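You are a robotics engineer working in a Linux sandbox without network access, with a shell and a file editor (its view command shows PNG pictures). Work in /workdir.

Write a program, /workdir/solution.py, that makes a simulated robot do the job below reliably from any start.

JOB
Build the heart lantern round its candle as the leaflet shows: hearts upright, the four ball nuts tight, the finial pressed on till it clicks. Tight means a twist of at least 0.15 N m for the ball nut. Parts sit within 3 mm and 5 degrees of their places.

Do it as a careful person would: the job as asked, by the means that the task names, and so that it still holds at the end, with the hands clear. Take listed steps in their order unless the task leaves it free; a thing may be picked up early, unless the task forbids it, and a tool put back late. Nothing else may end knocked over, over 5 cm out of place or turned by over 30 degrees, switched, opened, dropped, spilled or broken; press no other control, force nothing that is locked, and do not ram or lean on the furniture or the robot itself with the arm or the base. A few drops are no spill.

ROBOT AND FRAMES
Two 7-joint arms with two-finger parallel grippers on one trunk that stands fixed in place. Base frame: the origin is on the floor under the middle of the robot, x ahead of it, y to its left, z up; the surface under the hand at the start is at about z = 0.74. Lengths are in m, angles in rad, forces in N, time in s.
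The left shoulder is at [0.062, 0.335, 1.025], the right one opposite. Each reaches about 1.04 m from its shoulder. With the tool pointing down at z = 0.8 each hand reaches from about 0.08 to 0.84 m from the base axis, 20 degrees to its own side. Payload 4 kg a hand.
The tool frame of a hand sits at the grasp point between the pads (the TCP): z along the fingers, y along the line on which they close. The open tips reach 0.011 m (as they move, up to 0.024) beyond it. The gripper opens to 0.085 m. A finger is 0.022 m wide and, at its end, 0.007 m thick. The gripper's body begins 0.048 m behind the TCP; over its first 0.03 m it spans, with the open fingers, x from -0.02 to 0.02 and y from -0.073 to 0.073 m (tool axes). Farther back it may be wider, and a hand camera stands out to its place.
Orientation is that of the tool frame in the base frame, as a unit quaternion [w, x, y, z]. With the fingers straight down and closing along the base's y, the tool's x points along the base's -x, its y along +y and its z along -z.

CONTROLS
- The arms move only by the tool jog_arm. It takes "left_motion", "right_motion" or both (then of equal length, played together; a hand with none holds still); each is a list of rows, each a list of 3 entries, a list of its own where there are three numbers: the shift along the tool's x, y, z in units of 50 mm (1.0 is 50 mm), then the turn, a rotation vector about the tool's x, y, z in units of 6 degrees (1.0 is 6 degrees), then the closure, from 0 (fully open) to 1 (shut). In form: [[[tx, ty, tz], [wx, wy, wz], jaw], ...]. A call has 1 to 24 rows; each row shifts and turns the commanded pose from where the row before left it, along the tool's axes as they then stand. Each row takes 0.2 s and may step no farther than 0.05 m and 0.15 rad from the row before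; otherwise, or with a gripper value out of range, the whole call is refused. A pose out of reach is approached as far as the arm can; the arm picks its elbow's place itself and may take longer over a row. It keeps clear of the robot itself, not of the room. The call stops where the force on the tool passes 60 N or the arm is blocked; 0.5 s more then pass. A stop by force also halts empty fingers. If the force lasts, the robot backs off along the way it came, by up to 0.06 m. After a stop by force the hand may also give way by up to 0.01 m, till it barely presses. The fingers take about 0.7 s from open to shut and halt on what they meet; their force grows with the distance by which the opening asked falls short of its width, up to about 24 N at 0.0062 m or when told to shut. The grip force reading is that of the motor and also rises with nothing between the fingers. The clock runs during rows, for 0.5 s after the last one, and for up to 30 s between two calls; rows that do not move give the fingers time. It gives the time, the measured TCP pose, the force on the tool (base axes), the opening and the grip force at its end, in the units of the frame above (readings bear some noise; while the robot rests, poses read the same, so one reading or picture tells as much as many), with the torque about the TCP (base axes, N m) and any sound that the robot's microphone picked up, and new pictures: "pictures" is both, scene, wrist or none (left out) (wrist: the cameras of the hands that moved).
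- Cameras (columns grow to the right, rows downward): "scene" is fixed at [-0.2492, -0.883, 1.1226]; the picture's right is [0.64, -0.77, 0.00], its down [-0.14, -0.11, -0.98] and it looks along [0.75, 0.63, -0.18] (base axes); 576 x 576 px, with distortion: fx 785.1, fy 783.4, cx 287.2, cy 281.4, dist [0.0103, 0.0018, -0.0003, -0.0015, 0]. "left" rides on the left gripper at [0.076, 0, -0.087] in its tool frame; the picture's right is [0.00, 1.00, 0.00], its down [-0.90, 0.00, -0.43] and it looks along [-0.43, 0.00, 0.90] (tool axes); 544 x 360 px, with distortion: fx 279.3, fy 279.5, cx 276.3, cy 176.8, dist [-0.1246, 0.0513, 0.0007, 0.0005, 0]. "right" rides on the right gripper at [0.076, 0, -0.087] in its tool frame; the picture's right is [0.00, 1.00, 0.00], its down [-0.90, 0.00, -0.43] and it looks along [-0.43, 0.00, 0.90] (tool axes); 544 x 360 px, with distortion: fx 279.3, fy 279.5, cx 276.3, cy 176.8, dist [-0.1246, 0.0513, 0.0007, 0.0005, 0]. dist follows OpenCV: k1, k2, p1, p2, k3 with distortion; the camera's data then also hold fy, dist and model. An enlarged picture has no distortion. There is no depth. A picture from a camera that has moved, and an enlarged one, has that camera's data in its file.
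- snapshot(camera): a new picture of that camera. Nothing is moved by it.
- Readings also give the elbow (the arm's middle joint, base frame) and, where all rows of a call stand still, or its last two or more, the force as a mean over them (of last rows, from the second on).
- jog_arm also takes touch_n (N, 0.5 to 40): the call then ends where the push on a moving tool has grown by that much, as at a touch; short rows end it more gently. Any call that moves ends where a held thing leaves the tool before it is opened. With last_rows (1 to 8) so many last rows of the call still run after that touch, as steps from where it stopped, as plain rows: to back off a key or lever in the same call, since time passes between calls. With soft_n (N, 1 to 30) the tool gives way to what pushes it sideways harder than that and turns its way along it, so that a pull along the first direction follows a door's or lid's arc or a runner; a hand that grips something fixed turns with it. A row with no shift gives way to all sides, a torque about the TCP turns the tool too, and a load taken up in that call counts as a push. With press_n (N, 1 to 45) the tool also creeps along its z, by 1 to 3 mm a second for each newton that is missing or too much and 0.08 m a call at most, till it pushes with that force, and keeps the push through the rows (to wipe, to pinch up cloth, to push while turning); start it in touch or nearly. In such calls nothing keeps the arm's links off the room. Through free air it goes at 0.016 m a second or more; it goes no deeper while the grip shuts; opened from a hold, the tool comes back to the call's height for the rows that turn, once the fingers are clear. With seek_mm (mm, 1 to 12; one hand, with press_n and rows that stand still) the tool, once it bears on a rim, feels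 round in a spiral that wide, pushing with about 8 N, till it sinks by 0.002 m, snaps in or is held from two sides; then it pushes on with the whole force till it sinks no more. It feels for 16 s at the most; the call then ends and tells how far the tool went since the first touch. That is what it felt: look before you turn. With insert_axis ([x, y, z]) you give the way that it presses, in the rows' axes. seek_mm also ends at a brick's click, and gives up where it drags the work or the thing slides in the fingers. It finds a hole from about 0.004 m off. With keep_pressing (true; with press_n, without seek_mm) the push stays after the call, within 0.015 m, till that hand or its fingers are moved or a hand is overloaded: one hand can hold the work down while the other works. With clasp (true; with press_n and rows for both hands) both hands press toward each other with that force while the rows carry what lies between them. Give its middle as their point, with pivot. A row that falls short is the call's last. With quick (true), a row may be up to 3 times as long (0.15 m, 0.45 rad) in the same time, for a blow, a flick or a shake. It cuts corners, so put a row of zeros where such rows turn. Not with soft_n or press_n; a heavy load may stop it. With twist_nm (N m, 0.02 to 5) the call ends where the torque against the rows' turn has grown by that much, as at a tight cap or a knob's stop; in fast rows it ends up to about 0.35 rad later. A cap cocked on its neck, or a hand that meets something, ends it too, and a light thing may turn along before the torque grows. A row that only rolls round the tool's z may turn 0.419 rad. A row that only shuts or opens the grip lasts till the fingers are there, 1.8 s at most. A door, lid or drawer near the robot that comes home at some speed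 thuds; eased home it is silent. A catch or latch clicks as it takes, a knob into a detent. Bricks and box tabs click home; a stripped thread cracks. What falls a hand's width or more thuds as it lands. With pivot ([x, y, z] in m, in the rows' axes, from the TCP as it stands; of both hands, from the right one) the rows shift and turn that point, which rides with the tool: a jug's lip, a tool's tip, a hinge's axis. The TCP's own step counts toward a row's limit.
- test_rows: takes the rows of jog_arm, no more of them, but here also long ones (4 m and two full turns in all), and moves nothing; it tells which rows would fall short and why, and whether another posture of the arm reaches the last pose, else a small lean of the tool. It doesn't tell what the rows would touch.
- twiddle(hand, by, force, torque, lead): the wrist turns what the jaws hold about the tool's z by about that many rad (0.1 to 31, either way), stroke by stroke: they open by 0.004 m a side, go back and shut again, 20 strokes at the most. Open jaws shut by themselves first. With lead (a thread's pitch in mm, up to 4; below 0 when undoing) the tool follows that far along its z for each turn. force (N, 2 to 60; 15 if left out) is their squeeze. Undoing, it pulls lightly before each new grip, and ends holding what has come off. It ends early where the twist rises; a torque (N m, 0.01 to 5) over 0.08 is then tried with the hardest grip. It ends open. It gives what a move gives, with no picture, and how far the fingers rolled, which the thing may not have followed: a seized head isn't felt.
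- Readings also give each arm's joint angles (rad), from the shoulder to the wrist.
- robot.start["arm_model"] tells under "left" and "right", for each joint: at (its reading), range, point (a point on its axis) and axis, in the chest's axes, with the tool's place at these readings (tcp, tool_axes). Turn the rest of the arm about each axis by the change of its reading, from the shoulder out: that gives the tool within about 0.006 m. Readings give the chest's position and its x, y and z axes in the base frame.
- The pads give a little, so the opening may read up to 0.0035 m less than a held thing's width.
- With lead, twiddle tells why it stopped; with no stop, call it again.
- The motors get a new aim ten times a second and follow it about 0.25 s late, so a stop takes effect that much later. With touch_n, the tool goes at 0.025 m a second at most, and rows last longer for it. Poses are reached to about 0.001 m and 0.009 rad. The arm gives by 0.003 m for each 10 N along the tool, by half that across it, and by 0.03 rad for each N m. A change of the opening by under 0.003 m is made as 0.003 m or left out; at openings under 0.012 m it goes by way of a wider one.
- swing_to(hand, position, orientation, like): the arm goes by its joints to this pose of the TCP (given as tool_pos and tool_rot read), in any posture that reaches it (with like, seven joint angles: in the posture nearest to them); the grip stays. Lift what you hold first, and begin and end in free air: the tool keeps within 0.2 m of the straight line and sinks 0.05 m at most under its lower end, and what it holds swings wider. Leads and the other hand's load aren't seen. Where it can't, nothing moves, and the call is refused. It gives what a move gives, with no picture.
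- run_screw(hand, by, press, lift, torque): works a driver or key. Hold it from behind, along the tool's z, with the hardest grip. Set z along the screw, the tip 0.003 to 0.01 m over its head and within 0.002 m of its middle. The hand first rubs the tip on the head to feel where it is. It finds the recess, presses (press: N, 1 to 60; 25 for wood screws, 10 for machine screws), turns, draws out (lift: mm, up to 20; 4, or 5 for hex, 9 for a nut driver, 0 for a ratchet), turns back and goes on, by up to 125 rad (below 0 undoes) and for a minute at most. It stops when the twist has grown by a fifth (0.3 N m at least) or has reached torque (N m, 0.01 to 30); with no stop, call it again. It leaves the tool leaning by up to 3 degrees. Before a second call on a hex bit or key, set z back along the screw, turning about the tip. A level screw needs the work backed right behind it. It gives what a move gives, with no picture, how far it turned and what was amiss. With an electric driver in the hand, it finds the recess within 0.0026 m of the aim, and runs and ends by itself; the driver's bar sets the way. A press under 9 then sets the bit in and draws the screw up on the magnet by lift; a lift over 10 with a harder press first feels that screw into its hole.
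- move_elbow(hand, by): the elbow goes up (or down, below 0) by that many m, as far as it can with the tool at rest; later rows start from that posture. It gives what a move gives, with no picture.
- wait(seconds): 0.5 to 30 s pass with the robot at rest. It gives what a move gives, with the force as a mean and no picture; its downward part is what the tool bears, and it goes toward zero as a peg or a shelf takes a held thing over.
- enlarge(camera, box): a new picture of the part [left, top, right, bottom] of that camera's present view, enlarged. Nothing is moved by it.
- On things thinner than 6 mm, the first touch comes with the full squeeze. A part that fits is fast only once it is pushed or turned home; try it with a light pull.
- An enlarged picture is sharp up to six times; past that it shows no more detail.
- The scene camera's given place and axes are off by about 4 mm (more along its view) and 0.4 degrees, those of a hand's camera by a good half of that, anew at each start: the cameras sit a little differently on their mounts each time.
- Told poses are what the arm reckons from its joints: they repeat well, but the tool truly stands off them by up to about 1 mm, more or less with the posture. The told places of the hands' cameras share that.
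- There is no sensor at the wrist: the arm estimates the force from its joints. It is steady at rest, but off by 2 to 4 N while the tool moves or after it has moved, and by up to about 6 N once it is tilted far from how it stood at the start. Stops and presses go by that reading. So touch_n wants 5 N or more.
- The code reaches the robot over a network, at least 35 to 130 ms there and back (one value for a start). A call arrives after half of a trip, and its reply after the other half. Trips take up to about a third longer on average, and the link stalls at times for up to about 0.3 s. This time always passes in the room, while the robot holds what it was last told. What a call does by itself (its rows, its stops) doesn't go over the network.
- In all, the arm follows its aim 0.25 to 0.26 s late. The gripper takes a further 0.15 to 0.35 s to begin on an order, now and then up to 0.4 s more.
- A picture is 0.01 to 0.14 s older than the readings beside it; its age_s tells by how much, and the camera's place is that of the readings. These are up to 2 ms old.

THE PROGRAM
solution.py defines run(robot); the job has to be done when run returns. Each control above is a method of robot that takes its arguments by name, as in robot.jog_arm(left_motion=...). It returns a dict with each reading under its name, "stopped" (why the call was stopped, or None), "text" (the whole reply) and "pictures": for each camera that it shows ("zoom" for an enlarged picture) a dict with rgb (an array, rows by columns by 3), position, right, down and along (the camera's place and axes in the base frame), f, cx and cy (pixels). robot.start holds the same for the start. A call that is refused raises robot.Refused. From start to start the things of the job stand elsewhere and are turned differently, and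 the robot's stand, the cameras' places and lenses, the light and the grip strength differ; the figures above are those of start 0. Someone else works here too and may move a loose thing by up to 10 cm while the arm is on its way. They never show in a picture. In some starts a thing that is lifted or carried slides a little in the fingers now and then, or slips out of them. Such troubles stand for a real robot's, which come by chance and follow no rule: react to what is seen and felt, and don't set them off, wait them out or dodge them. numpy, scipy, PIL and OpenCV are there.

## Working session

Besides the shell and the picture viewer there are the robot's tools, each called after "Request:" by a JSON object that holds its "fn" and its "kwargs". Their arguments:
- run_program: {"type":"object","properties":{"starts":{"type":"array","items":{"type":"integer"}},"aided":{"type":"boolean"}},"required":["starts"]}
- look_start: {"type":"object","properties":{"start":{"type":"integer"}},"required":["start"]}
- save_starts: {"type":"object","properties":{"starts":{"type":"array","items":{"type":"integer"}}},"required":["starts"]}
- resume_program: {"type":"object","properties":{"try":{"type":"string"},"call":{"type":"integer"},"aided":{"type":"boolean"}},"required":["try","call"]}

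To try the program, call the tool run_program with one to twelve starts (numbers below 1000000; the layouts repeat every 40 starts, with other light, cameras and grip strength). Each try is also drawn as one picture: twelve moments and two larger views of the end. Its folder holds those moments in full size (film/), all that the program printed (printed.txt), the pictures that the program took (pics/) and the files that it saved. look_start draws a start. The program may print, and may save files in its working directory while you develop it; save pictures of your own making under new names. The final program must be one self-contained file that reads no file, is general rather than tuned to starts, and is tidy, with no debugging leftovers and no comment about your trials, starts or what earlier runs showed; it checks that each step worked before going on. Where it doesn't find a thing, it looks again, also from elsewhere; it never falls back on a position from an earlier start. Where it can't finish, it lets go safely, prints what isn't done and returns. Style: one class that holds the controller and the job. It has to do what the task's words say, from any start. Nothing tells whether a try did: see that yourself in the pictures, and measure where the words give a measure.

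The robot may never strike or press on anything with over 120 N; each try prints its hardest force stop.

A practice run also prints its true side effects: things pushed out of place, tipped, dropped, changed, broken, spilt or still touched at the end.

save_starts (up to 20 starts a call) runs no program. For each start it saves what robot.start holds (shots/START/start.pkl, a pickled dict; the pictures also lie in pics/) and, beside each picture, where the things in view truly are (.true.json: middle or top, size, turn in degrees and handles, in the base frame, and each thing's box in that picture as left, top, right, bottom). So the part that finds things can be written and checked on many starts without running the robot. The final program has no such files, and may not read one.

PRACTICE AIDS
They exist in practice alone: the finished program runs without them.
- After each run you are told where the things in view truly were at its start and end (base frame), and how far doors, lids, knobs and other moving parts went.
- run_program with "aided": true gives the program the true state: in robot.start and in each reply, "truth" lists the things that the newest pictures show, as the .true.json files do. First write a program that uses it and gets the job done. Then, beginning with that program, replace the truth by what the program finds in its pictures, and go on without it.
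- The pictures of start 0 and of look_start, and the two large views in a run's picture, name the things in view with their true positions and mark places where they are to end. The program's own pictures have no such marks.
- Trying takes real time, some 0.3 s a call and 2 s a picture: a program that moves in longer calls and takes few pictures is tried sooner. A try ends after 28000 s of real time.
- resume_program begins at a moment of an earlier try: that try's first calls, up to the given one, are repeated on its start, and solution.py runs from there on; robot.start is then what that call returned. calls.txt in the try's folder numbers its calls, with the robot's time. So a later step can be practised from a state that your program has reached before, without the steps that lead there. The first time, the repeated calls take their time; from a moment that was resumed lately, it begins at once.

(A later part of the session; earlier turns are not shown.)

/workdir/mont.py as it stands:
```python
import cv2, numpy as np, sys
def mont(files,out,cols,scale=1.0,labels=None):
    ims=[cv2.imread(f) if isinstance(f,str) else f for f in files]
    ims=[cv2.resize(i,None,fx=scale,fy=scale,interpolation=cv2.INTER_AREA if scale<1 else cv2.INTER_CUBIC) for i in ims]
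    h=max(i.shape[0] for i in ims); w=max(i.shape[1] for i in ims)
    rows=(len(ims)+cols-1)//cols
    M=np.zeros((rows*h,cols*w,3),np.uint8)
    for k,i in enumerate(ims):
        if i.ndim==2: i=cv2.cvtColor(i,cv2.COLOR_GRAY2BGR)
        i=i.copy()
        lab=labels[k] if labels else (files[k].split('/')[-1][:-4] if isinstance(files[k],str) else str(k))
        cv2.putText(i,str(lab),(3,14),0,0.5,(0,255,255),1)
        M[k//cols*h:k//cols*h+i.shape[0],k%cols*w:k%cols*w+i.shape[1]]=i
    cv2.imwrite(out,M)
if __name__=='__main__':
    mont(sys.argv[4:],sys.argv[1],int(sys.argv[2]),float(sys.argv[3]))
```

Request:
{"fn": "run_program", "kwargs": {"starts": [249,204,208,251,253,257,219,218,201,202,205,212]}}

```text
start 249: the program ran to its end; ended at 1887 s after 627 calls; force stops 0; side effects: none; picture: runs/041_start249/film.png
truly, at the start (base frame, m): lantern base middle [0.551, -0.117, 0.749], turned 104.0 degrees; corner post middle [0.645, 0.287, 0.821], turned -90.0 degrees; red heart panel middle [0.691, -0.359, 0.807], turned -91.0 degrees; corner post middle [0.645, 0.229, 0.821], turned -90.0 degrees; pink heart panel middle [0.688, -0.487, 0.807], turned -91.0 degrees; corner post middle [0.645, 0.171, 0.821], turned -90.0 degrees; red heart panel middle [0.633, -0.486, 0.807], turned -91.0 degrees; corner post middle [0.645, 0.113, 0.821], turned -90.0 degrees; pink heart panel middle [0.636, -0.358, 0.807], turned -91.0 degrees; gold candle cup middle [0.55, 0.2, 0.769], turned -90.0 degrees; battery pillar candle middle [0.429, 0.033, 0.784], turned 157.0 degrees; lantern roof middle [0.502, -0.419, 0.787], turned -91.0 degrees; ball nut middle [0.727, 0.12, 0.751], turned 64.0 degrees; ball nut middle [0.579, 0.346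, 0.751], turned -128.0 degrees; ball nut middle [0.671, 0.059, 0.751], turned -44.0 degrees; ball nut middle [0.386, 0.179, 0.751], turned 60.0 degrees
truly, at the end (base frame, m): lantern base middle [0.493, -0.008, 0.749], turned 88.0 degrees; corner post middle [0.44, 0.049, 0.824], turned 85.0 degrees; red heart panel middle [0.438, -0.006, 0.822], turned 89.0 degrees; corner post middle [0.55, 0.046, 0.824], turned -5.0 degrees; pink heart panel middle [0.495, 0.047, 0.822], turned 179.0 degrees; corner post middle [0.547, -0.064, 0.824], turned -95.0 degrees; red heart panel middle [0.549, -0.01, 0.822], turned 89.0 degrees; corner post middle [0.437, -0.061, 0.824], turned 175.0 degrees; pink heart panel middle [0.492, -0.063, 0.822], turned -1.0 degrees; gold candle cup middle [0.494, -0.008, 0.759], turned -91.0 degrees; battery pillar candle middle [0.494, -0.007, 0.793], turned 157.0 degrees; lantern roof middle [0.493, -0.008, 0.905], turned -92.0 degrees; ball nut middle [0.55, 0.046, 0.907], turned 160.0 degrees; ball nut middle [0.44, 0.049, 0.907], turned -149.0 degrees; ball nut middle [0.437, -0.061, 0.907], turned 73.0 degrees; ball nut middle [0.547, -0.064, 0.907], turned 115.0 degrees
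  EXAMINE #391 (727.8,120.8,751.3) y-175.8 t54.4 tilt 126
  #621 t1876 r  (493.3,-8.7,955.8) y88.1 t0.8 F [-1.4, 3.0, 6.1] Mz 0.07 w13.7 q-0.0,0.9  {'press_n': 10, 'seek_mm': 4}  {'the right tool went since the first touch': [0.0008, -0.001, -0.002]}
  #622 t1878 r  (493.5,-8.0,949.5) y87.7 t1.3 F [-3.1, 2.8, 17.1] Mz 0.14 w13.7 q-0.0,0.9  {'press_n': 18}  {'heard': 'snap'}
DONE
== CKPT end call 627 t 1886.9 real 4897

start 204: the program ran to its end; ended at 1750 s after 601 calls; force stops 0; side effects: none; picture: runs/041_start204/film.png
truly, at the start (base frame, m): lantern base middle [0.559, -0.103, 0.749], turned -169.0 degrees; corner post middle [0.645, 0.337, 0.821], turned -90.0 degrees; red heart panel middle [0.673, -0.339, 0.807], turned -94.0 degrees; corner post middle [0.645, 0.279, 0.821], turned -90.0 degrees; pink heart panel middle [0.664, -0.466, 0.807], turned -94.0 degrees; corner post middle [0.645, 0.221, 0.821], turned -90.0 degrees; red heart panel middle [0.609, -0.462, 0.807], turned -94.0 degrees; corner post middle [0.645, 0.163, 0.821], turned -90.0 degrees; pink heart panel middle [0.619, -0.334, 0.807], turned -94.0 degrees; gold candle cup middle [0.55, 0.25, 0.769], turned -90.0 degrees; battery pillar candle middle [0.55, 0.33, 0.799], turned -90.0 degrees; lantern roof middle [0.482, -0.388, 0.787], turned -94.0 degrees; ball nut middle [0.45, 0.423, 0.751], turned -118.0 degrees; ball nut middle [0.377, 0.381, 0.751], turned 28.0 degrees; ball nut middle [0.492, 0.104, 0.751], turned -57.0 degrees; ball nut middle [0.421, 0.003, 0.751], turned -136.0 degrees
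truly, at the end (base frame, m): lantern base middle [0.492, -0.009, 0.749], turned 179.0 degrees; corner post middle [0.439, 0.047, 0.825], turned 85.0 degrees; red heart panel middle [0.437, -0.008, 0.822], turned -91.0 degrees; corner post middle [0.548, 0.044, 0.824], turned -5.0 degrees; pink heart panel middle [0.494, 0.046, 0.822], turned 179.0 degrees; corner post middle [0.546, -0.065, 0.824], turned -93.0 degrees; corner post middle [0.436, -0.063, 0.825], turned 175.0 degrees; pink heart panel middle [0.491, -0.064, 0.822], turned -1.0 degrees; gold candle cup middle [0.492, -0.009, 0.759], turned -92.0 degrees; battery pillar candle middle [0.492, -0.01, 0.793], turned -121.0 degrees; lantern roof middle [0.493, -0.009, 0.905], turned -91.0 degrees; ball nut middle [0.439, 0.047, 0.907], turned -72.0 degrees; ball nut middle [0.548, 0.044, 0.907], turned 76.0 degrees; ball nut middle [0.436, -0.063, 0.907], turned 56.0 degrees; ball nut middle [0.546, -0.065, 0.907], turned -38.0 degrees; heart finial middle [0.493, -0.009, 0.936], turned 86.0 degrees
  #596 t1742 r  (493.2,-8.6,957.2) y88.5 t0.7 F [-2.5, -2.6, 17.8] Mz 0.19 w13.5 q-0.2,0.8  {'press_n': 18}  {'heard': 'snap'}
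DONE
== CKPT end call 601 t 1750.1 real 4279

start 208: the program ran to its end; ended at 1818 s after 586 calls; force stops 0; side effects: none; picture: runs/041_start208/film.png
truly, at the start (base frame, m): lantern base middle [0.502, -0.105, 0.749], turned -175.0 degrees; corner post middle [0.645, 0.337, 0.821], turned -90.0 degrees; red heart panel middle [0.693, -0.311, 0.807], turned -89.0 degrees; corner post middle [0.645, 0.279, 0.821], turned -90.0 degrees; pink heart panel middle [0.695, -0.439, 0.807], turned -89.0 degrees; corner post middle [0.645, 0.221, 0.821], turned -90.0 degrees; red heart panel middle [0.64, -0.44, 0.807], turned -89.0 degrees; corner post middle [0.645, 0.163, 0.821], turned -90.0 degrees; pink heart panel middle [0.638, -0.312, 0.807], turned -89.0 degrees; gold candle cup middle [0.55, 0.25, 0.769], turned -90.0 degrees; battery pillar candle middle [0.55, 0.33, 0.799], turned -90.0 degrees; lantern roof middle [0.507, -0.378, 0.787], turned -89.0 degrees; ball nut middle [0.503, 0.105, 0.751], turned -136.0 degrees; ball nut middle [0.487, 0.299, 0.766], turned -108.0 degrees; ball nut middle [0.6, 0.092, 0.751], turned -140.0 degrees; ball nut middle [0.402, 0.415, 0.751], turned 16.0 degrees
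truly, at the end (base frame, m): lantern base middle [0.492, -0.001, 0.749], turned 180.0 degrees; corner post middle [0.437, 0.054, 0.824], turned 86.0 degrees; red heart panel middle [0.437, -0.001, 0.822], turned -90.0 degrees; corner post middle [0.547, 0.054, 0.824], turned -4.0 degrees; pink heart panel middle [0.493, 0.054, 0.822], turned -180.0 degrees; corner post middle [0.547, -0.056, 0.824], turned -94.0 degrees; red heart panel middle [0.547, -0.001, 0.822], turned 90.0 degrees; corner post middle [0.437, -0.055, 0.824], turned 176.0 degrees; pink heart panel middle [0.492, -0.056, 0.822], turned 0.0 degrees; gold candle cup middle [0.493, -0.001, 0.759], turned -90.0 degrees; battery pillar candle middle [0.492, -0.001, 0.793], turned -122.0 degrees; lantern roof middle [0.492, 0.0, 0.905], turned -90.0 degrees; ball nut middle [0.547, -0.056, 0.907], turned -8.0 degrees; ball nut middle [0.547, 0.054, 0.907], turned -44.0 degrees; ball nut middle [0.437, -0.055, 0.907], turned -80.0 degrees; ball nut middle [0.437, 0.054, 0.907], turned 59.0 degrees
  #581 t1809 r  (492.1,-0.5,955.9) y90.7 t0.7 F [-3.9, -3.8, 17.5] Mz 0.13 w13.6 q-0.1,0.9  {'press_n': 18}  {'heard': 'snap'}
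DONE
== CKPT end call 586 t 1817.8 real 4605

start 251: the program ran to its end; ended at 2031 s after 714 calls; force stops 0; side effects: none; picture: runs/041_start251/film.png
truly, at the start (base frame, m): lantern base middle [0.57, -0.121, 0.749], turned -77.0 degrees; corner post middle [0.712, 0.335, 0.821], turned -85.0 degrees; red heart panel middle [0.77, -0.296, 0.807], turned -83.0 degrees; corner post middle [0.717, 0.277, 0.821], turned -85.0 degrees; pink heart panel middle [0.785, -0.423, 0.807], turned -83.0 degrees; corner post middle [0.722, 0.219, 0.821], turned -85.0 degrees; red heart panel middle [0.731, -0.43, 0.807], turned -83.0 degrees; corner post middle [0.727, 0.162, 0.821], turned -85.0 degrees; pink heart panel middle [0.715, -0.303, 0.807], turned -83.0 degrees; gold candle cup middle [0.625, 0.24, 0.769], turned -85.0 degrees; battery pillar candle middle [0.618, 0.32, 0.799], turned -85.0 degrees; lantern roof middle [0.592, -0.383, 0.787], turned -83.0 degrees; ball nut middle [0.642, 0.415, 0.751], turned -20.0 degrees; ball nut middle [0.809, 0.191, 0.751], turned -96.0 degrees; ball nut middle [0.668, 0.388, 0.75], turned -137.0 degrees; ball nut middle [0.499, 0.051, 0.751], turned 155.0 degrees
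truly, at the end (base frame, m): lantern base middle [0.525, 0.001, 0.749], turned -90.0 degrees; corner post middle [0.47, 0.056, 0.824], turned 86.0 degrees; red heart panel middle [0.47, 0.001, 0.822], turned 91.0 degrees; corner post middle [0.58, 0.056, 0.824], turned -4.0 degrees; pink heart panel middle [0.525, 0.057, 0.822], turned -179.0 degrees; corner post middle [0.58, -0.054, 0.824], turned -94.0 degrees; red heart panel middle [0.58, 0.001, 0.822], turned 91.0 degrees; corner post middle [0.47, -0.053, 0.824], turned 177.0 degrees; pink heart panel middle [0.525, -0.054, 0.822], turned 1.0 degrees; gold candle cup middle [0.525, 0.002, 0.759], turned -86.0 degrees; battery pillar candle middle [0.524, 0.002, 0.793], turned -117.0 degrees; lantern roof middle [0.524, 0.002, 0.905], turned -90.0 degrees; ball nut middle [0.47, 0.056, 0.907], turned 22.0 degrees; ball nut middle [0.58, -0.054, 0.907], turned -85.0 degrees; ball nut middle [0.58, 0.056, 0.907], turned -108.0 degrees; ball nut middle [0.47, -0.053, 0.907], turned -116.0 degrees
  EXAMINE #393 (668.6,386.9,751.3) y133.9 t15.8 tilt 164
  EXAMINE #434 (535.3,274.9,766.3) y-176.5 t26.8 tilt 153
  EXAMINE #472 (542.9,269.7,766.3) y167.8 t70.5 tilt 110
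  #709 t2022 r  (523.7,4.5,949.1) y90.3 t1.9 F [-4.4, -4.2, 24.7] Mz 0.07 w13.7 q-0.1,0.9  {'press_n': 26}  {'heard': 'snap'}
DONE
== CKPT end call 714 t 2030.7 real 5082

start 253: the program ran to its end; ended at 1843 s after 606 calls; force stops 0; side effects: none; picture: runs/041_start253/film.png
truly, at the start (base frame, m): lantern base middle [0.695, -0.097, 0.749], turned 11.0 degrees; corner post middle [0.745, 0.337, 0.821], turned -90.0 degrees; red heart panel middle [0.758, -0.307, 0.807], turned -84.0 degrees; corner post middle [0.745, 0.279, 0.821], turned -90.0 degrees; pink heart panel middle [0.772, -0.434, 0.807], turned -84.0 degrees; corner post middle [0.745, 0.221, 0.821], turned -90.0 degrees; red heart panel middle [0.717, -0.44, 0.807], turned -84.0 degrees; corner post middle [0.745, 0.163, 0.821], turned -90.0 degrees; pink heart panel middle [0.703, -0.313, 0.807], turned -84.0 degrees; gold candle cup middle [0.65, 0.25, 0.769], turned -90.0 degrees; battery pillar candle middle [0.65, 0.33, 0.799], turned -90.0 degrees; lantern roof middle [0.579, -0.391, 0.787], turned -84.0 degrees; ball nut middle [0.707, 0.227, 0.766], turned -153.0 degrees; ball nut middle [0.681, 0.404, 0.751], turned 176.0 degrees; ball nut middle [0.528, -0.12, 0.751], turned -147.0 degrees; ball nut middle [0.807, 0.161, 0.751], turned -117.0 degrees
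truly, at the end (base frame, m): lantern base middle [0.534, 0.002, 0.749], turned -3.0 degrees; corner post middle [0.482, 0.059, 0.824], turned 84.0 degrees; red heart panel middle [0.479, 0.004, 0.822], turned 88.0 degrees; corner post middle [0.591, 0.054, 0.824], turned -5.0 degrees; pink heart panel middle [0.536, 0.057, 0.822], turned 178.0 degrees; corner post middle [0.586, -0.056, 0.824], turned -96.0 degrees; red heart panel middle [0.589, -0.001, 0.822], turned 88.0 degrees; corner post middle [0.477, -0.05, 0.824], turned 174.0 degrees; pink heart panel middle [0.531, -0.053, 0.822], turned -2.0 degrees; gold candle cup middle [0.535, 0.001, 0.759], turned -93.0 degrees; battery pillar candle middle [0.534, 0.001, 0.793], turned -123.0 degrees; lantern roof middle [0.533, 0.002, 0.905], turned -92.0 degrees; ball nut middle [0.586, -0.056, 0.907], turned -86.0 degrees; ball nut middle [0.482, 0.059, 0.907], turned -176.0 degrees; ball nut middle [0.477, -0.05, 0.907], turned -47.0 degrees; ball nut middle [0.591, 0.054, 0.907], turned -49.0 degrees
  #601 t1834 r  (533.1,3.6,948.6) y88.1 t1.5 F [-5.7, -4.7, 26.0] Mz -0.02 w13.7 q-0.1,0.9  {'press_n': 26}  {'heard': 'snap'}
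DONE
== CKPT end call 606 t 1843.0 real 4956

start 257: the program ran to its end; ended at 1740 s after 582 calls; force stops 0; side effects: none; picture: runs/041_start257/film.png
truly, at the start (base frame, m): lantern base middle [0.653, -0.038, 0.749], turned 54.0 degrees; corner post middle [0.695, 0.337, 0.821], turned -90.0 degrees; red heart panel middle [0.714, -0.288, 0.807], turned -86.0 degrees; corner post middle [0.695, 0.279, 0.821], turned -90.0 degrees; pink heart panel middle [0.723, -0.415, 0.807], turned -86.0 degrees; corner post middle [0.695, 0.221, 0.821], turned -90.0 degrees; red heart panel middle [0.668, -0.419, 0.807], turned -86.0 degrees; corner post middle [0.695, 0.163, 0.821], turned -90.0 degrees; pink heart panel middle [0.66, -0.291, 0.807], turned -86.0 degrees; gold candle cup middle [0.6, 0.25, 0.769], turned -90.0 degrees; battery pillar candle middle [0.6, 0.33, 0.799], turned -90.0 degrees; lantern roof middle [0.532, -0.363, 0.787], turned -86.0 degrees; ball nut middle [0.515, 0.07, 0.751], turned -155.0 degrees; ball nut middle [0.75, 0.388, 0.751], turned -41.0 degrees; ball nut middle [0.468, 0.246, 0.766], turned 2.0 degrees; ball nut middle [0.467, 0.394, 0.751], turned -148.0 degrees
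truly, at the end (base frame, m): lantern base middle [0.492, -0.001, 0.749], turned 89.0 degrees; corner post middle [0.438, 0.055, 0.824], turned 85.0 degrees; red heart panel middle [0.437, -0.001, 0.822], turned -90.0 degrees; corner post middle [0.547, 0.053, 0.824], turned -3.0 degrees; pink heart panel middle [0.492, 0.054, 0.822], turned 180.0 degrees; corner post middle [0.546, -0.057, 0.824], turned -94.0 degrees; red heart panel middle [0.547, -0.002, 0.822], turned 90.0 degrees; corner post middle [0.436, -0.055, 0.824], turned 176.0 degrees; pink heart panel middle [0.491, -0.056, 0.822], turned 0.0 degrees; gold candle cup middle [0.492, -0.002, 0.759], turned -91.0 degrees; battery pillar candle middle [0.492, -0.002, 0.793], turned -121.0 degrees; lantern roof middle [0.492, -0.001, 0.905], turned -90.0 degrees; ball nut middle [0.436, -0.055, 0.907], turned -71.0 degrees; ball nut middle [0.438, 0.055, 0.907], turned -3.0 degrees; ball nut middle [0.546, -0.057, 0.907], turned 70.0 degrees; ball nut middle [0.547, 0.053, 0.907], turned -154.0 degrees
  #577 t1731 r  (492.1,0.5,957.8) y89.4 t0.6 F [-3.9, -3.4, 19.0] Mz 0.18 w13.6 q-0.1,0.8  {'press_n': 18}  {'heard': 'snap'}
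DONE
== CKPT end call 582 t 1739.7 real 4581

start 219: the program ran to its end; ended at 1887 s after 663 calls; force stops 0; side effects: none; picture: runs/041_start219/film.png
truly, at the start (base frame, m): lantern base middle [0.598, -0.151, 0.749], turned 107.0 degrees; corner post middle [0.679, 0.327, 0.821], turned -92.0 degrees; red heart panel middle [0.712, -0.342, 0.807], turned -79.0 degrees; corner post middle [0.677, 0.269, 0.821], turned -92.0 degrees; pink heart panel middle [0.736, -0.468, 0.807], turned -79.0 degrees; corner post middle [0.676, 0.211, 0.821], turned -92.0 degrees; red heart panel middle [0.682, -0.478, 0.807], turned -79.0 degrees; corner post middle [0.674, 0.153, 0.821], turned -92.0 degrees; pink heart panel middle [0.658, -0.352, 0.807], turned -79.0 degrees; gold candle cup middle [0.581, 0.243, 0.769], turned -92.0 degrees; battery pillar candle middle [0.511, 0.006, 0.784], turned -160.0 degrees; lantern roof middle [0.54, -0.44, 0.787], turned -79.0 degrees; ball nut middle [0.408, 0.278, 0.751], turned -2.0 degrees; ball nut middle [0.588, 0.002, 0.751], turned -40.0 degrees; ball nut middle [0.435, 0.101, 0.751], turned 134.0 degrees; ball nut middle [0.636, 0.37, 0.751], turned -48.0 degrees
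truly, at the end (base frame, m): lantern base middle [0.495, -0.012, 0.749], turned 88.0 degrees; corner post middle [0.442, 0.045, 0.825], turned 84.0 degrees; red heart panel middle [0.439, -0.01, 0.822], turned 88.0 degrees; corner post middle [0.551, 0.041, 0.825], turned -5.0 degrees; pink heart panel middle [0.497, 0.044, 0.822], turned 178.0 degrees; corner post middle [0.547, -0.069, 0.824], turned -96.0 degrees; corner post middle [0.437, -0.064, 0.824], turned 174.0 degrees; pink heart panel middle [0.492, -0.066, 0.822], turned -2.0 degrees; gold candle cup middle [0.494, -0.012, 0.759], turned -93.0 degrees; battery pillar candle middle [0.494, -0.012, 0.793], turned -163.0 degrees; lantern roof middle [0.494, -0.011, 0.905], turned -92.0 degrees; ball nut middle [0.547, -0.069, 0.907], turned 68.0 degrees; ball nut middle [0.437, -0.064, 0.907], turned 72.0 degrees; ball nut middle [0.442, 0.045, 0.907], turned -94.0 degrees; ball nut middle [0.551, 0.041, 0.907], turned -85.0 degrees; heart finial middle [0.494, -0.011, 0.936], turned 87.0 degrees
  fit7 spot #76 (587.8,1.0,749.0) y0.0 t0.0 d [0. 0. 0.] q0.00
  TROUBLE #76 the nut isn't where it was | put_aside>shift>take>grasp>spot
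  RECOVERED nut #77-97 (587.8,1.0,749.0) y0.0 t0.0 -> (647.9,-35.9,749.0) y0.0 t0.0
  CAUGHT #263
  #657 t1876 r  (494.7,-12.1,959.4) y89.0 t1.1 F [-2.4, 0.6, 7.7] Mz 0.23 w13.7 q-0.3,0.8  {'press_n': 10, 'seek_mm': 4}  {'the right tool went since the first touch': [0.0, 0.0003, -0.0001]}
  #658 t1878 r  (494.5,-11.9,958.7) y89.8 t1.2 F [-5.7, -1.1, 16.8] Mz 0.26 w13.7 q-0.3,0.8  {'press_n': 18}  {'heard': 'snap'}
DONE
== CKPT end call 663 t 1886.5 real 4652

start 218: the program ran to its end; ended at 1808 s after 602 calls; force stops 0; side effects: none; picture: runs/041_start218/film.png
truly, at the start (base frame, m): lantern base middle [0.576, -0.009, 0.749], turned 96.0 degrees; corner post middle [0.617, 0.493, 0.821], turned -84.0 degrees; red heart panel middle [0.682, -0.228, 0.807], turned -97.0 degrees; corner post middle [0.623, 0.435, 0.821], turned -84.0 degrees; pink heart panel middle [0.667, -0.355, 0.807], turned -97.0 degrees; corner post middle [0.629, 0.378, 0.821], turned -84.0 degrees; red heart panel middle [0.612, -0.348, 0.807], turned -97.0 degrees; corner post middle [0.635, 0.32, 0.821], turned -84.0 degrees; pink heart panel middle [0.628, -0.221, 0.807], turned -97.0 degrees; gold candle cup middle [0.532, 0.397, 0.769], turned -84.0 degrees; battery pillar candle middle [0.401, 0.171, 0.784], turned 29.0 degrees; lantern roof middle [0.489, -0.269, 0.787], turned -97.0 degrees; ball nut middle [0.37, 0.417, 0.751], turned 128.0 degrees; ball nut middle [0.469, 0.458, 0.766], turned 168.0 degrees; ball nut middle [0.536, 0.177, 0.751], turned -47.0 degrees; ball nut middle [0.479, 0.344, 0.766], turned 177.0 degrees
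truly, at the end (base frame, m): lantern base middle [0.504, 0.001, 0.749], turned 89.0 degrees; corner post middle [0.449, 0.057, 0.824], turned 85.0 degrees; red heart panel middle [0.449, 0.001, 0.822], turned -90.0 degrees; corner post middle [0.559, 0.055, 0.824], turned -3.0 degrees; pink heart panel middle [0.504, 0.056, 0.822], turned 180.0 degrees; corner post middle [0.558, -0.055, 0.824], turned -94.0 degrees; red heart panel middle [0.559, 0.0, 0.822], turned -90.0 degrees; corner post middle [0.448, -0.053, 0.824], turned 176.0 degrees; pink heart panel middle [0.503, -0.054, 0.822], turned 0.0 degrees; gold candle cup middle [0.504, 0.0, 0.759], turned -178.0 degrees; battery pillar candle middle [0.505, 0.001, 0.793], turned 28.0 degrees; lantern roof middle [0.503, 0.001, 0.905], turned -91.0 degrees; ball nut middle [0.559, 0.055, 0.907], turned -162.0 degrees; ball nut middle [0.449, 0.057, 0.907], turned -76.0 degrees; ball nut middle [0.448, -0.053, 0.907], turned 22.0 degrees; ball nut middle [0.558, -0.055, 0.907], turned -129.0 degrees
  #427 t1234 l  (455.1,206.3,976.2) y24.6 t0.5 F [2.3, 1.4, -0.6] Mz 0.12 w0.0 q-0.5,-0.9   STOP 7: the held thing left the tool {'heard': 'thud'}
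  TROUBLE #427 the nut slipped from the fingers | carry>settle>travel>follow>check_hold
  RECOVERED nut #428-446 (454.8,206.9,958.0) y9.6 t0.1 -> (524.2,243.4,749.0) y0.0 t0.0
  #597 t1799 r  (502.7,0.6,957.5) y90.2 t0.7 F [-0.5, -2.1, 18.5] Mz 0.02 w13.7 q-0.2,0.8  {'press_n': 18}  {'heard': 'snap'}
DONE
== CKPT end call 602 t 1807.8 real 4638

start 201: the program ran to its end; ended at 1783 s after 620 calls; force stops 0; side effects: none; picture: runs/041_start201/film.png
truly, at the start (base frame, m): lantern base middle [0.563, -0.055, 0.749], turned -108.0 degrees; corner post middle [0.651, 0.381, 0.821], turned -91.0 degrees; red heart panel middle [0.679, -0.27, 0.807], turned -93.0 degrees; corner post middle [0.65, 0.323, 0.821], turned -91.0 degrees; pink heart panel middle [0.672, -0.398, 0.807], turned -93.0 degrees; corner post middle [0.648, 0.265, 0.821], turned -91.0 degrees; red heart panel middle [0.617, -0.395, 0.807], turned -93.0 degrees; corner post middle [0.647, 0.207, 0.821], turned -91.0 degrees; pink heart panel middle [0.624, -0.268, 0.807], turned -93.0 degrees; gold candle cup middle [0.554, 0.296, 0.769], turned -91.0 degrees; battery pillar candle middle [0.556, 0.376, 0.799], turned -91.0 degrees; lantern roof middle [0.489, -0.325, 0.787], turned -93.0 degrees; ball nut middle [0.377, 0.24, 0.751], turned 86.0 degrees; ball nut middle [0.657, 0.459, 0.751], turned -107.0 degrees; ball nut middle [0.441, -0.03, 0.751], turned 80.0 degrees; ball nut middle [0.382, 0.05, 0.751], turned 29.0 degrees
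truly, at the end (base frame, m): lantern base middle [0.49, -0.008, 0.749], turned -92.0 degrees; corner post middle [0.437, 0.048, 0.825], turned 84.0 degrees; red heart panel middle [0.435, -0.006, 0.822], turned -92.0 degrees; corner post middle [0.547, 0.045, 0.824], turned -4.0 degrees; pink heart panel middle [0.492, 0.047, 0.822], turned 179.0 degrees; corner post middle [0.543, -0.065, 0.824], turned -96.0 degrees; red heart panel middle [0.545, -0.01, 0.822], turned 89.0 degrees; corner post middle [0.433, -0.061, 0.825], turned 174.0 degrees; pink heart panel middle [0.488, -0.063, 0.822], turned -2.0 degrees; gold candle cup middle [0.49, -0.008, 0.759], turned -94.0 degrees; battery pillar candle middle [0.49, -0.008, 0.793], turned -123.0 degrees; lantern roof middle [0.489, -0.008, 0.905], turned -92.0 degrees; ball nut middle [0.543, -0.065, 0.907], turned 159.0 degrees; ball nut middle [0.437, 0.048, 0.907], turned -65.0 degrees; ball nut middle [0.433, -0.061, 0.907], turned 164.0 degrees; ball nut middle [0.547, 0.045, 0.907], turned 147.0 degrees
  fit8 spot #92 (561.9,-45.6,740.0) y-13.6 t0.0 d [0.9 1.4 0. ] q0.04
  TROUBLE #92 the base isn't where it was | attempt>advance>place_base>grasp>spot
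  RECOVERED base #93-113 (563.4,-55.4,740.0) y-18.5 t0.0 -> (662.4,-50.8,740.0) y-18.4 t0.0
  SIGHT #279 red panel [-0.4  0.   6.2] 0.4deg q0.97
  SIGHT #326 pink panel [-0.1 -0.1  8.3] 0.2deg q0.97
  #614 t1772 r  (489.0,-8.9,956.3) y88.7 t0.6 F [0.5, -0.2, -0.1] Mz 0.04 w13.6 q-0.2,0.8  {'press_n': 10, 'seek_mm': 4} STOP 3: it sank and bears again, or is held from two sides {'the right tool went since the first touch': [-0.0035, -0.0003, -0.0106], 'heard': 'snap'}
DONE
== CKPT end call 620 t 1783.0 real 4550

start 202: the program ran to its end; ended at 1728 s after 576 calls; force stops 0; side effects: none; picture: runs/041_start202/film.png
truly, at the start (base frame, m): lantern base middle [0.515, -0.033, 0.749], turned -3.0 degrees; corner post middle [0.658, 0.382, 0.821], turned -91.0 degrees; red heart panel middle [0.657, -0.237, 0.807], turned -77.0 degrees; corner post middle [0.658, 0.324, 0.821], turned -91.0 degrees; pink heart panel middle [0.685, -0.362, 0.807], turned -77.0 degrees; corner post middle [0.657, 0.266, 0.821], turned -91.0 degrees; red heart panel middle [0.631, -0.374, 0.807], turned -77.0 degrees; corner post middle [0.656, 0.208, 0.821], turned -91.0 degrees; pink heart panel middle [0.604, -0.249, 0.807], turned -77.0 degrees; gold candle cup middle [0.562, 0.296, 0.769], turned -91.0 degrees; battery pillar candle middle [0.547, 0.091, 0.784], turned 142.0 degrees; lantern roof middle [0.489, -0.34, 0.787], turned -77.0 degrees; ball nut middle [0.613, 0.473, 0.751], turned -176.0 degrees; ball nut middle [0.696, 0.078, 0.751], turned -69.0 degrees; ball nut middle [0.554, 0.373, 0.766], turned -88.0 degrees; ball nut middle [0.365, 0.171, 0.751], turned 138.0 degrees
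truly, at the end (base frame, m): lantern base middle [0.492, -0.009, 0.749], turned -3.0 degrees; corner post middle [0.44, 0.048, 0.824], turned 84.0 degrees; corner post middle [0.549, 0.043, 0.824], turned -6.0 degrees; pink heart panel middle [0.495, 0.046, 0.822], turned 178.0 degrees; corner post middle [0.544, -0.067, 0.824], turned -96.0 degrees; corner post middle [0.434, -0.061, 0.824], turned 174.0 degrees; pink heart panel middle [0.489, -0.065, 0.822], turned -2.0 degrees; gold candle cup middle [0.492, -0.01, 0.759], turned -93.0 degrees; battery pillar candle middle [0.492, -0.01, 0.793], turned 138.0 degrees; lantern roof middle [0.492, -0.009, 0.905], turned -93.0 degrees; ball nut middle [0.44, 0.048, 0.907], turned -135.0 degrees; ball nut middle [0.543, -0.067, 0.907], turned 60.0 degrees; ball nut middle [0.549, 0.043, 0.907], turned -16.0 degrees; ball nut middle [0.434, -0.061, 0.907], turned -155.0 degrees; heart finial middle [0.492, -0.009, 0.936], turned 86.0 degrees; panel board middle [0.549, -0.326, 0.755], turned -77.0 degrees
  #571 t1720 r  (491.0,-6.8,948.4) y88.2 t1.4 F [-7.5, -3.7, 25.9] Mz 0.0 w13.7 q0.1,1.0  {'press_n': 26}  {'heard': 'snap'}
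DONE
== CKPT end call 576 t 1727.9 real 4506

start 205: the program ran to its end; ended at 1693 s after 573 calls; force stops 0; side effects: none; picture: runs/041_start205/film.png
truly, at the start (base frame, m): lantern base middle [0.589, -0.041, 0.749], turned -41.0 degrees; corner post middle [0.724, 0.391, 0.821], turned -91.0 degrees; red heart panel middle [0.744, -0.283, 0.807], turned -89.0 degrees; corner post middle [0.723, 0.333, 0.821], turned -91.0 degrees; pink heart panel middle [0.746, -0.411, 0.807], turned -89.0 degrees; corner post middle [0.722, 0.275, 0.821], turned -91.0 degrees; red heart panel middle [0.691, -0.412, 0.807], turned -89.0 degrees; corner post middle [0.72, 0.217, 0.821], turned -91.0 degrees; pink heart panel middle [0.689, -0.284, 0.807], turned -89.0 degrees; gold candle cup middle [0.627, 0.306, 0.769], turned -91.0 degrees; battery pillar candle middle [0.673, 0.121, 0.784], turned 83.0 degrees; lantern roof middle [0.558, -0.349, 0.787], turned -89.0 degrees; ball nut middle [0.65, 0.465, 0.751], turned 167.0 degrees; ball nut middle [0.42, 0.196, 0.751], turned 146.0 degrees; ball nut middle [0.424, 0.442, 0.751], turned 172.0 degrees; ball nut middle [0.424, 0.334, 0.751], turned 13.0 degrees
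truly, at the end (base frame, m): lantern base middle [0.505, 0.004, 0.749], turned -2.0 degrees; corner post middle [0.451, 0.061, 0.824], turned 85.0 degrees; red heart panel middle [0.449, 0.005, 0.822], turned -91.0 degrees; corner post middle [0.561, 0.057, 0.824], turned -3.0 degrees; pink heart panel middle [0.506, 0.059, 0.822], turned 179.0 degrees; corner post middle [0.558, -0.052, 0.824], turned -95.0 degrees; red heart panel middle [0.56, 0.002, 0.822], turned 89.0 degrees; corner post middle [0.448, -0.049, 0.825], turned 175.0 degrees; pink heart panel middle [0.503, -0.051, 0.822], turned -1.0 degrees; gold candle cup middle [0.505, 0.004, 0.759], turned -93.0 degrees; battery pillar candle middle [0.505, 0.003, 0.793], turned 52.0 degrees; lantern roof middle [0.504, 0.004, 0.905], turned -92.0 degrees; ball nut middle [0.451, 0.061, 0.907], turned -147.0 degrees; ball nut middle [0.448, -0.049, 0.907], turned -136.0 degrees; ball nut middle [0.561, 0.057, 0.907], turned -138.0 degrees; ball nut middle [0.558, -0.052, 0.907], turned 68.0 degrees
  #567 t1682 r  (504.8,1.5,956.0) y89.1 t0.8 F [-0.9, -0.3, 8.1] Mz -0.07 w13.7 q-0.1,0.9  {'press_n': 10, 'seek_mm': 4}  {'the right tool went since the first touch': [-0.0001, 0.0003, -0.0008]}
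  #568 t1685 r  (505.0,2.1,952.8) y89.2 t0.9 F [-3.5, -2.8, 16.9] Mz -0.06 w13.7 q-0.1,0.9  {'press_n': 18}  {'heard': 'snap'}
DONE
== CKPT end call 573 t 1693.4 real 4313

start 212: the program ran to its end; ended at 541 s after 316 calls; force stops 0; side effects: none; picture: runs/041_start212/film.png
truly, at the start (base frame, m): lantern base middle [0.588, -0.039, 0.749], turned -47.0 degrees; corner post middle [0.645, 0.394, 0.821], turned -86.0 degrees; red heart panel middle [0.658, -0.242, 0.807], turned -83.0 degrees; corner post middle [0.649, 0.336, 0.821], turned -86.0 degrees; pink heart panel middle [0.674, -0.369, 0.807], turned -83.0 degrees; corner post middle [0.652, 0.278, 0.821], turned -86.0 degrees; red heart panel middle [0.62, -0.376, 0.807], turned -83.0 degrees; corner post middle [0.656, 0.221, 0.821], turned -86.0 degrees; pink heart panel middle [0.603, -0.249, 0.807], turned -83.0 degrees; gold candle cup middle [0.556, 0.301, 0.769], turned -86.0 degrees; battery pillar candle middle [0.551, 0.381, 0.799], turned -86.0 degrees; lantern roof middle [0.48, -0.329, 0.787], turned -83.0 degrees; ball nut middle [0.563, 0.46, 0.751], turned -168.0 degrees; ball nut middle [0.455, 0.264, 0.766], turned -134.0 degrees; ball nut middle [0.695, 0.437, 0.751], turned 164.0 degrees; ball nut middle [0.47, 0.126, 0.751], turned 104.0 degrees
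truly, at the end (base frame, m): lantern base middle [0.501, 0.0, 0.749], turned -90.0 degrees; corner post middle [0.439, 0.083, 0.764], turned 148.0 degrees; red heart panel middle [0.658, -0.242, 0.807], turned -83.0 degrees; corner post middle [0.556, 0.055, 0.824], turned 1.0 degrees; pink heart panel middle [0.674, -0.369, 0.807], turned -83.0 degrees; corner post middle [0.556, -0.055, 0.824], turned -90.0 degrees; red heart panel middle [0.62, -0.376, 0.807], turned -83.0 degrees; corner post middle [0.446, -0.055, 0.824], turned -180.0 degrees; pink heart panel middle [0.603, -0.249, 0.807], turned -83.0 degrees; gold candle cup middle [0.501, 0.0, 0.759], turned -88.0 degrees; battery pillar candle middle [0.501, 0.001, 0.793], turned -116.0 degrees; lantern roof middle [0.48, -0.329, 0.787], turned -83.0 degrees; ball nut middle [0.563, 0.46, 0.751], turned -168.0 degrees; ball nut middle [0.455, 0.264, 0.766], turned -134.0 degrees; ball nut middle [0.695, 0.437, 0.751], turned 164.0 degrees; ball nut middle [0.376, 0.156, 0.751], turned 109.0 degrees
  fit6 spot #62 (469.1,126.2,749.0) y0.0 t0.0 d [0. 0. 0.] q0.00
  TROUBLE #62 the nut isn't where it was | put_aside>shift>take>grasp>spot
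  RECOVERED nut #63-81 (469.1,126.8,749.0) y0.0 t0.0 -> (374.9,156.6,749.0) y0.0 t0.0
  #189 t293 l  (482.8,119.1,1030.2) y-55.4 t0.2 F [1.4, -2.0, -0.1] Mz -0.01 w0.0 q-0.2,0.4   STOP 21: the held thing left the tool {'heard': 'thud'}
  TROUBLE #189 the post slipped from the fingers | carry>settle>travel>follow>check_hold
  fit36 sight #209 (398.5,23.3,784.4) y146.3 t75.6 d [ 3.1 -3.  -2.8] q0.47
  fit37 sight #218 (481.9,146.7,754.8) y-36.0 t85.8 d [-0.8 -2.   2.8] q0.31
  fit38 sight #218 (391.6,23.9,741.7) y143.2 t84.1 d [ -1.2  -1.1 -10.3] q0.32
  fit40 sight #238 (397.7,23.1,782.5) y146.1 t76.9 d [-1.6  1.7 -1.7] q0.48
  fit42 sight #247 (398.0,23.2,782.9) y146.4 t76.0 d [ 1.1  6.5 15.9] q0.49
  fit44 sight #266 (398.4,23.1,783.8) y146.5 t75.9 d [-0.9 -0.2 -0.4] q0.46
  fit45 sight #275 (397.7,23.1,782.4) y146.1 t77.0 d [-2.3 -0.1 -1.7] q0.48
  fit47 sight #293 (784.8,184.0,794.3) y-1.9 t63.8 d [  5.8 -11.3  10.2] q0.24
  fit48 sight #293 (779.5,47.8,732.6) y178.0 t68.9 d [  0.5   1.  -14.6] q0.27
  RECOVERED post #190-302 (482.6,119.7,966.3) y-55.4 t0.3 -> (784.3,148.3,737.6) y-3.5 t90.0
  TROUBLE #304 there is no room or reach to take the post | turn_over>stage>shift>take>grasp
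  TROUBLE #305 there is no room or reach to take the post | turn_over>stage>shift>take>grasp
  TROUBLE #306 there is no room or reach to take the post | turn_over>stage>shift>take>grasp
  TROUBLE #307 there is no room or reach to take the post | turn_over>stage>shift>take>grasp
  TROUBLE #308 there is no room or reach to take the post | turn_over>stage>shift>take>grasp
  TROUBLE #309 there is no room or reach to take the post | turn_over>stage>shift>take>grasp
GAVE UP in post 4
== CKPT trouble call 312 t 529.1 real 824
== CKPT end call 316 t 541.3 real 829
```

```bash
cd /workdir
grep -n "fit3[5-9]\|fit4[0-9]\|fit50" runs/041_start212/log.txt | cut -c1-140; ls runs/041_start212/fit03[5-9]* runs/041_start212/fit04*; cat t42.py; grep -h " E[0-9]" runs/041_*/log.txt | grep -o " E[0-9]*" | sort | uniq -c | sort -k2.2n | head -5; python3 mont.py v/a.png 2 0.55 runs/041_start212/fit035* runs/041_start212/fit036* runs/041_start212/fit039* runs/041_start212/fit040* runs/041_start212/fit049* runs/041_start212/fit050*
```

```text
237:  fit35 sight #209 (480.8,146.4,748.4) y-33.9 t76.5 d [-1.9 -0.  -1.8] q0.50
238:  fit36 sight #209 (398.5,23.3,784.4) y146.3 t75.6 d [ 3.1 -3.  -2.8] q0.47
245:  fit37 sight #218 (481.9,146.7,754.8) y-36.0 t85.8 d [-0.8 -2.   2.8] q0.31
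246:  fit38 sight #218 (391.6,23.9,741.7) y143.2 t84.1 d [ -1.2  -1.1 -10.3] q0.32
268:  fit39 sight #238 (481.0,146.5,747.8) y-33.9 t76.9 d [ 3.  -0.8  0.7] q0.54
269:  fit40 sight #238 (397.7,23.1,782.5) y146.1 t76.9 d [-1.6  1.7 -1.7] q0.48
276:  fit41 sight #247 (481.0,146.6,747.7) y-33.9 t76.9 d [  3.    0.1 -19.3] q0.55
277:  fit42 sight #247 (398.0,23.2,782.9) y146.4 t76.0 d [ 1.1  6.5 15.9] q0.49
298:  fit43 sight #266 (481.1,146.1,748.6) y-33.9 t76.9 d [ 3.1 -3.1  1.5] q0.52
299:  fit44 sight #266 (398.4,23.1,783.8) y146.5 t75.9 d [-0.9 -0.2 -0.4] q0.46
306:  fit45 sight #275 (397.7,23.1,782.4) y146.1 t77.0 d [-2.3 -0.1 -1.7] q0.48
307:  fit46 sight #275 (481.0,146.7,747.9) y-33.9 t76.9 d [ 2.3 -2.4  0.8] q0.54
327:  fit47 sight #293 (784.8,184.0,794.3) y-1.9 t63.8 d [  5.8 -11.3  10.2] q0.24
328:  fit48 sight #293 (779.5,47.8,732.6) y178.0 t68.9 d [  0.5   1.  -14.6] q0.27
335:  fit49 sight #302 (788.9,224.6,737.6) y-3.5 t90.0 d [ -2.1   0.1 -11.4] q0.98
336:  fit50 sight #302 (779.6,71.9,737.6) y176.5 t90.0 d [ -0.7   0.  -11.4] q0.98
runs/041_start212/fit035_sight.jpg
runs/041_start212/fit036_sight.jpg
runs/041_start212/fit037_sight.jpg
runs/041_start212/fit038_sight.jpg
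runs/041_start212/fit039_sight.jpg
runs/041_start212/fit040_sight.jpg
runs/041_start212/fit041_sight.jpg
runs/041_start212/fit042_sight.jpg
runs/041_start212/fit043_sight.jpg
runs/041_start212/fit044_sight.jpg
runs/041_start212/fit045_sight.jpg
runs/041_start212/fit046_sight.jpg
runs/041_start212/fit047_sight.jpg
runs/041_start212/fit048_sight.jpg
runs/041_start212/fit049_sight.jpg
import t3,sys
from lantern import *
S=t3.S
run,n=sys.argv[1],int(sys.argv[2]); d=t3.fits(run)[n]; views=t3.fviews(d); ims=[]
for v in views:
    im=cv2.resize(v.rgb[:,:,::-1].astype(np.uint8),None,fx=1,fy=1)
    rows=S.edges(v,d['outlines'],d['out'][0],0.001,d['covers'])
    for P,r in zip(S.project(v,apply(d['out'][0],rows[:,:3])),rows):
        ok=r[8]>5 and abs((P-r[5:7])@r[3:5])*r[7]<max(.0005,.8*r[7])
        cv2.circle(im,tuple(np.int32(P*16)),12,(0,255,0) if ok else (255,0,255),-1,cv2.LINE_AA,4)
    ims.append(im[:357]); print(np.round(v.tool[:3,3]*1e3,1),np.degrees(yaw_of(v.tool)).round())
cv2.imwrite("v/a.png",np.hstack(ims) if len(ims)<4 else np.vstack([np.hstack(ims[:2]),np.hstack(ims[2:4])]))
      1  E108
      1  E110
      1  E94
      1  E96
      2  E100
```

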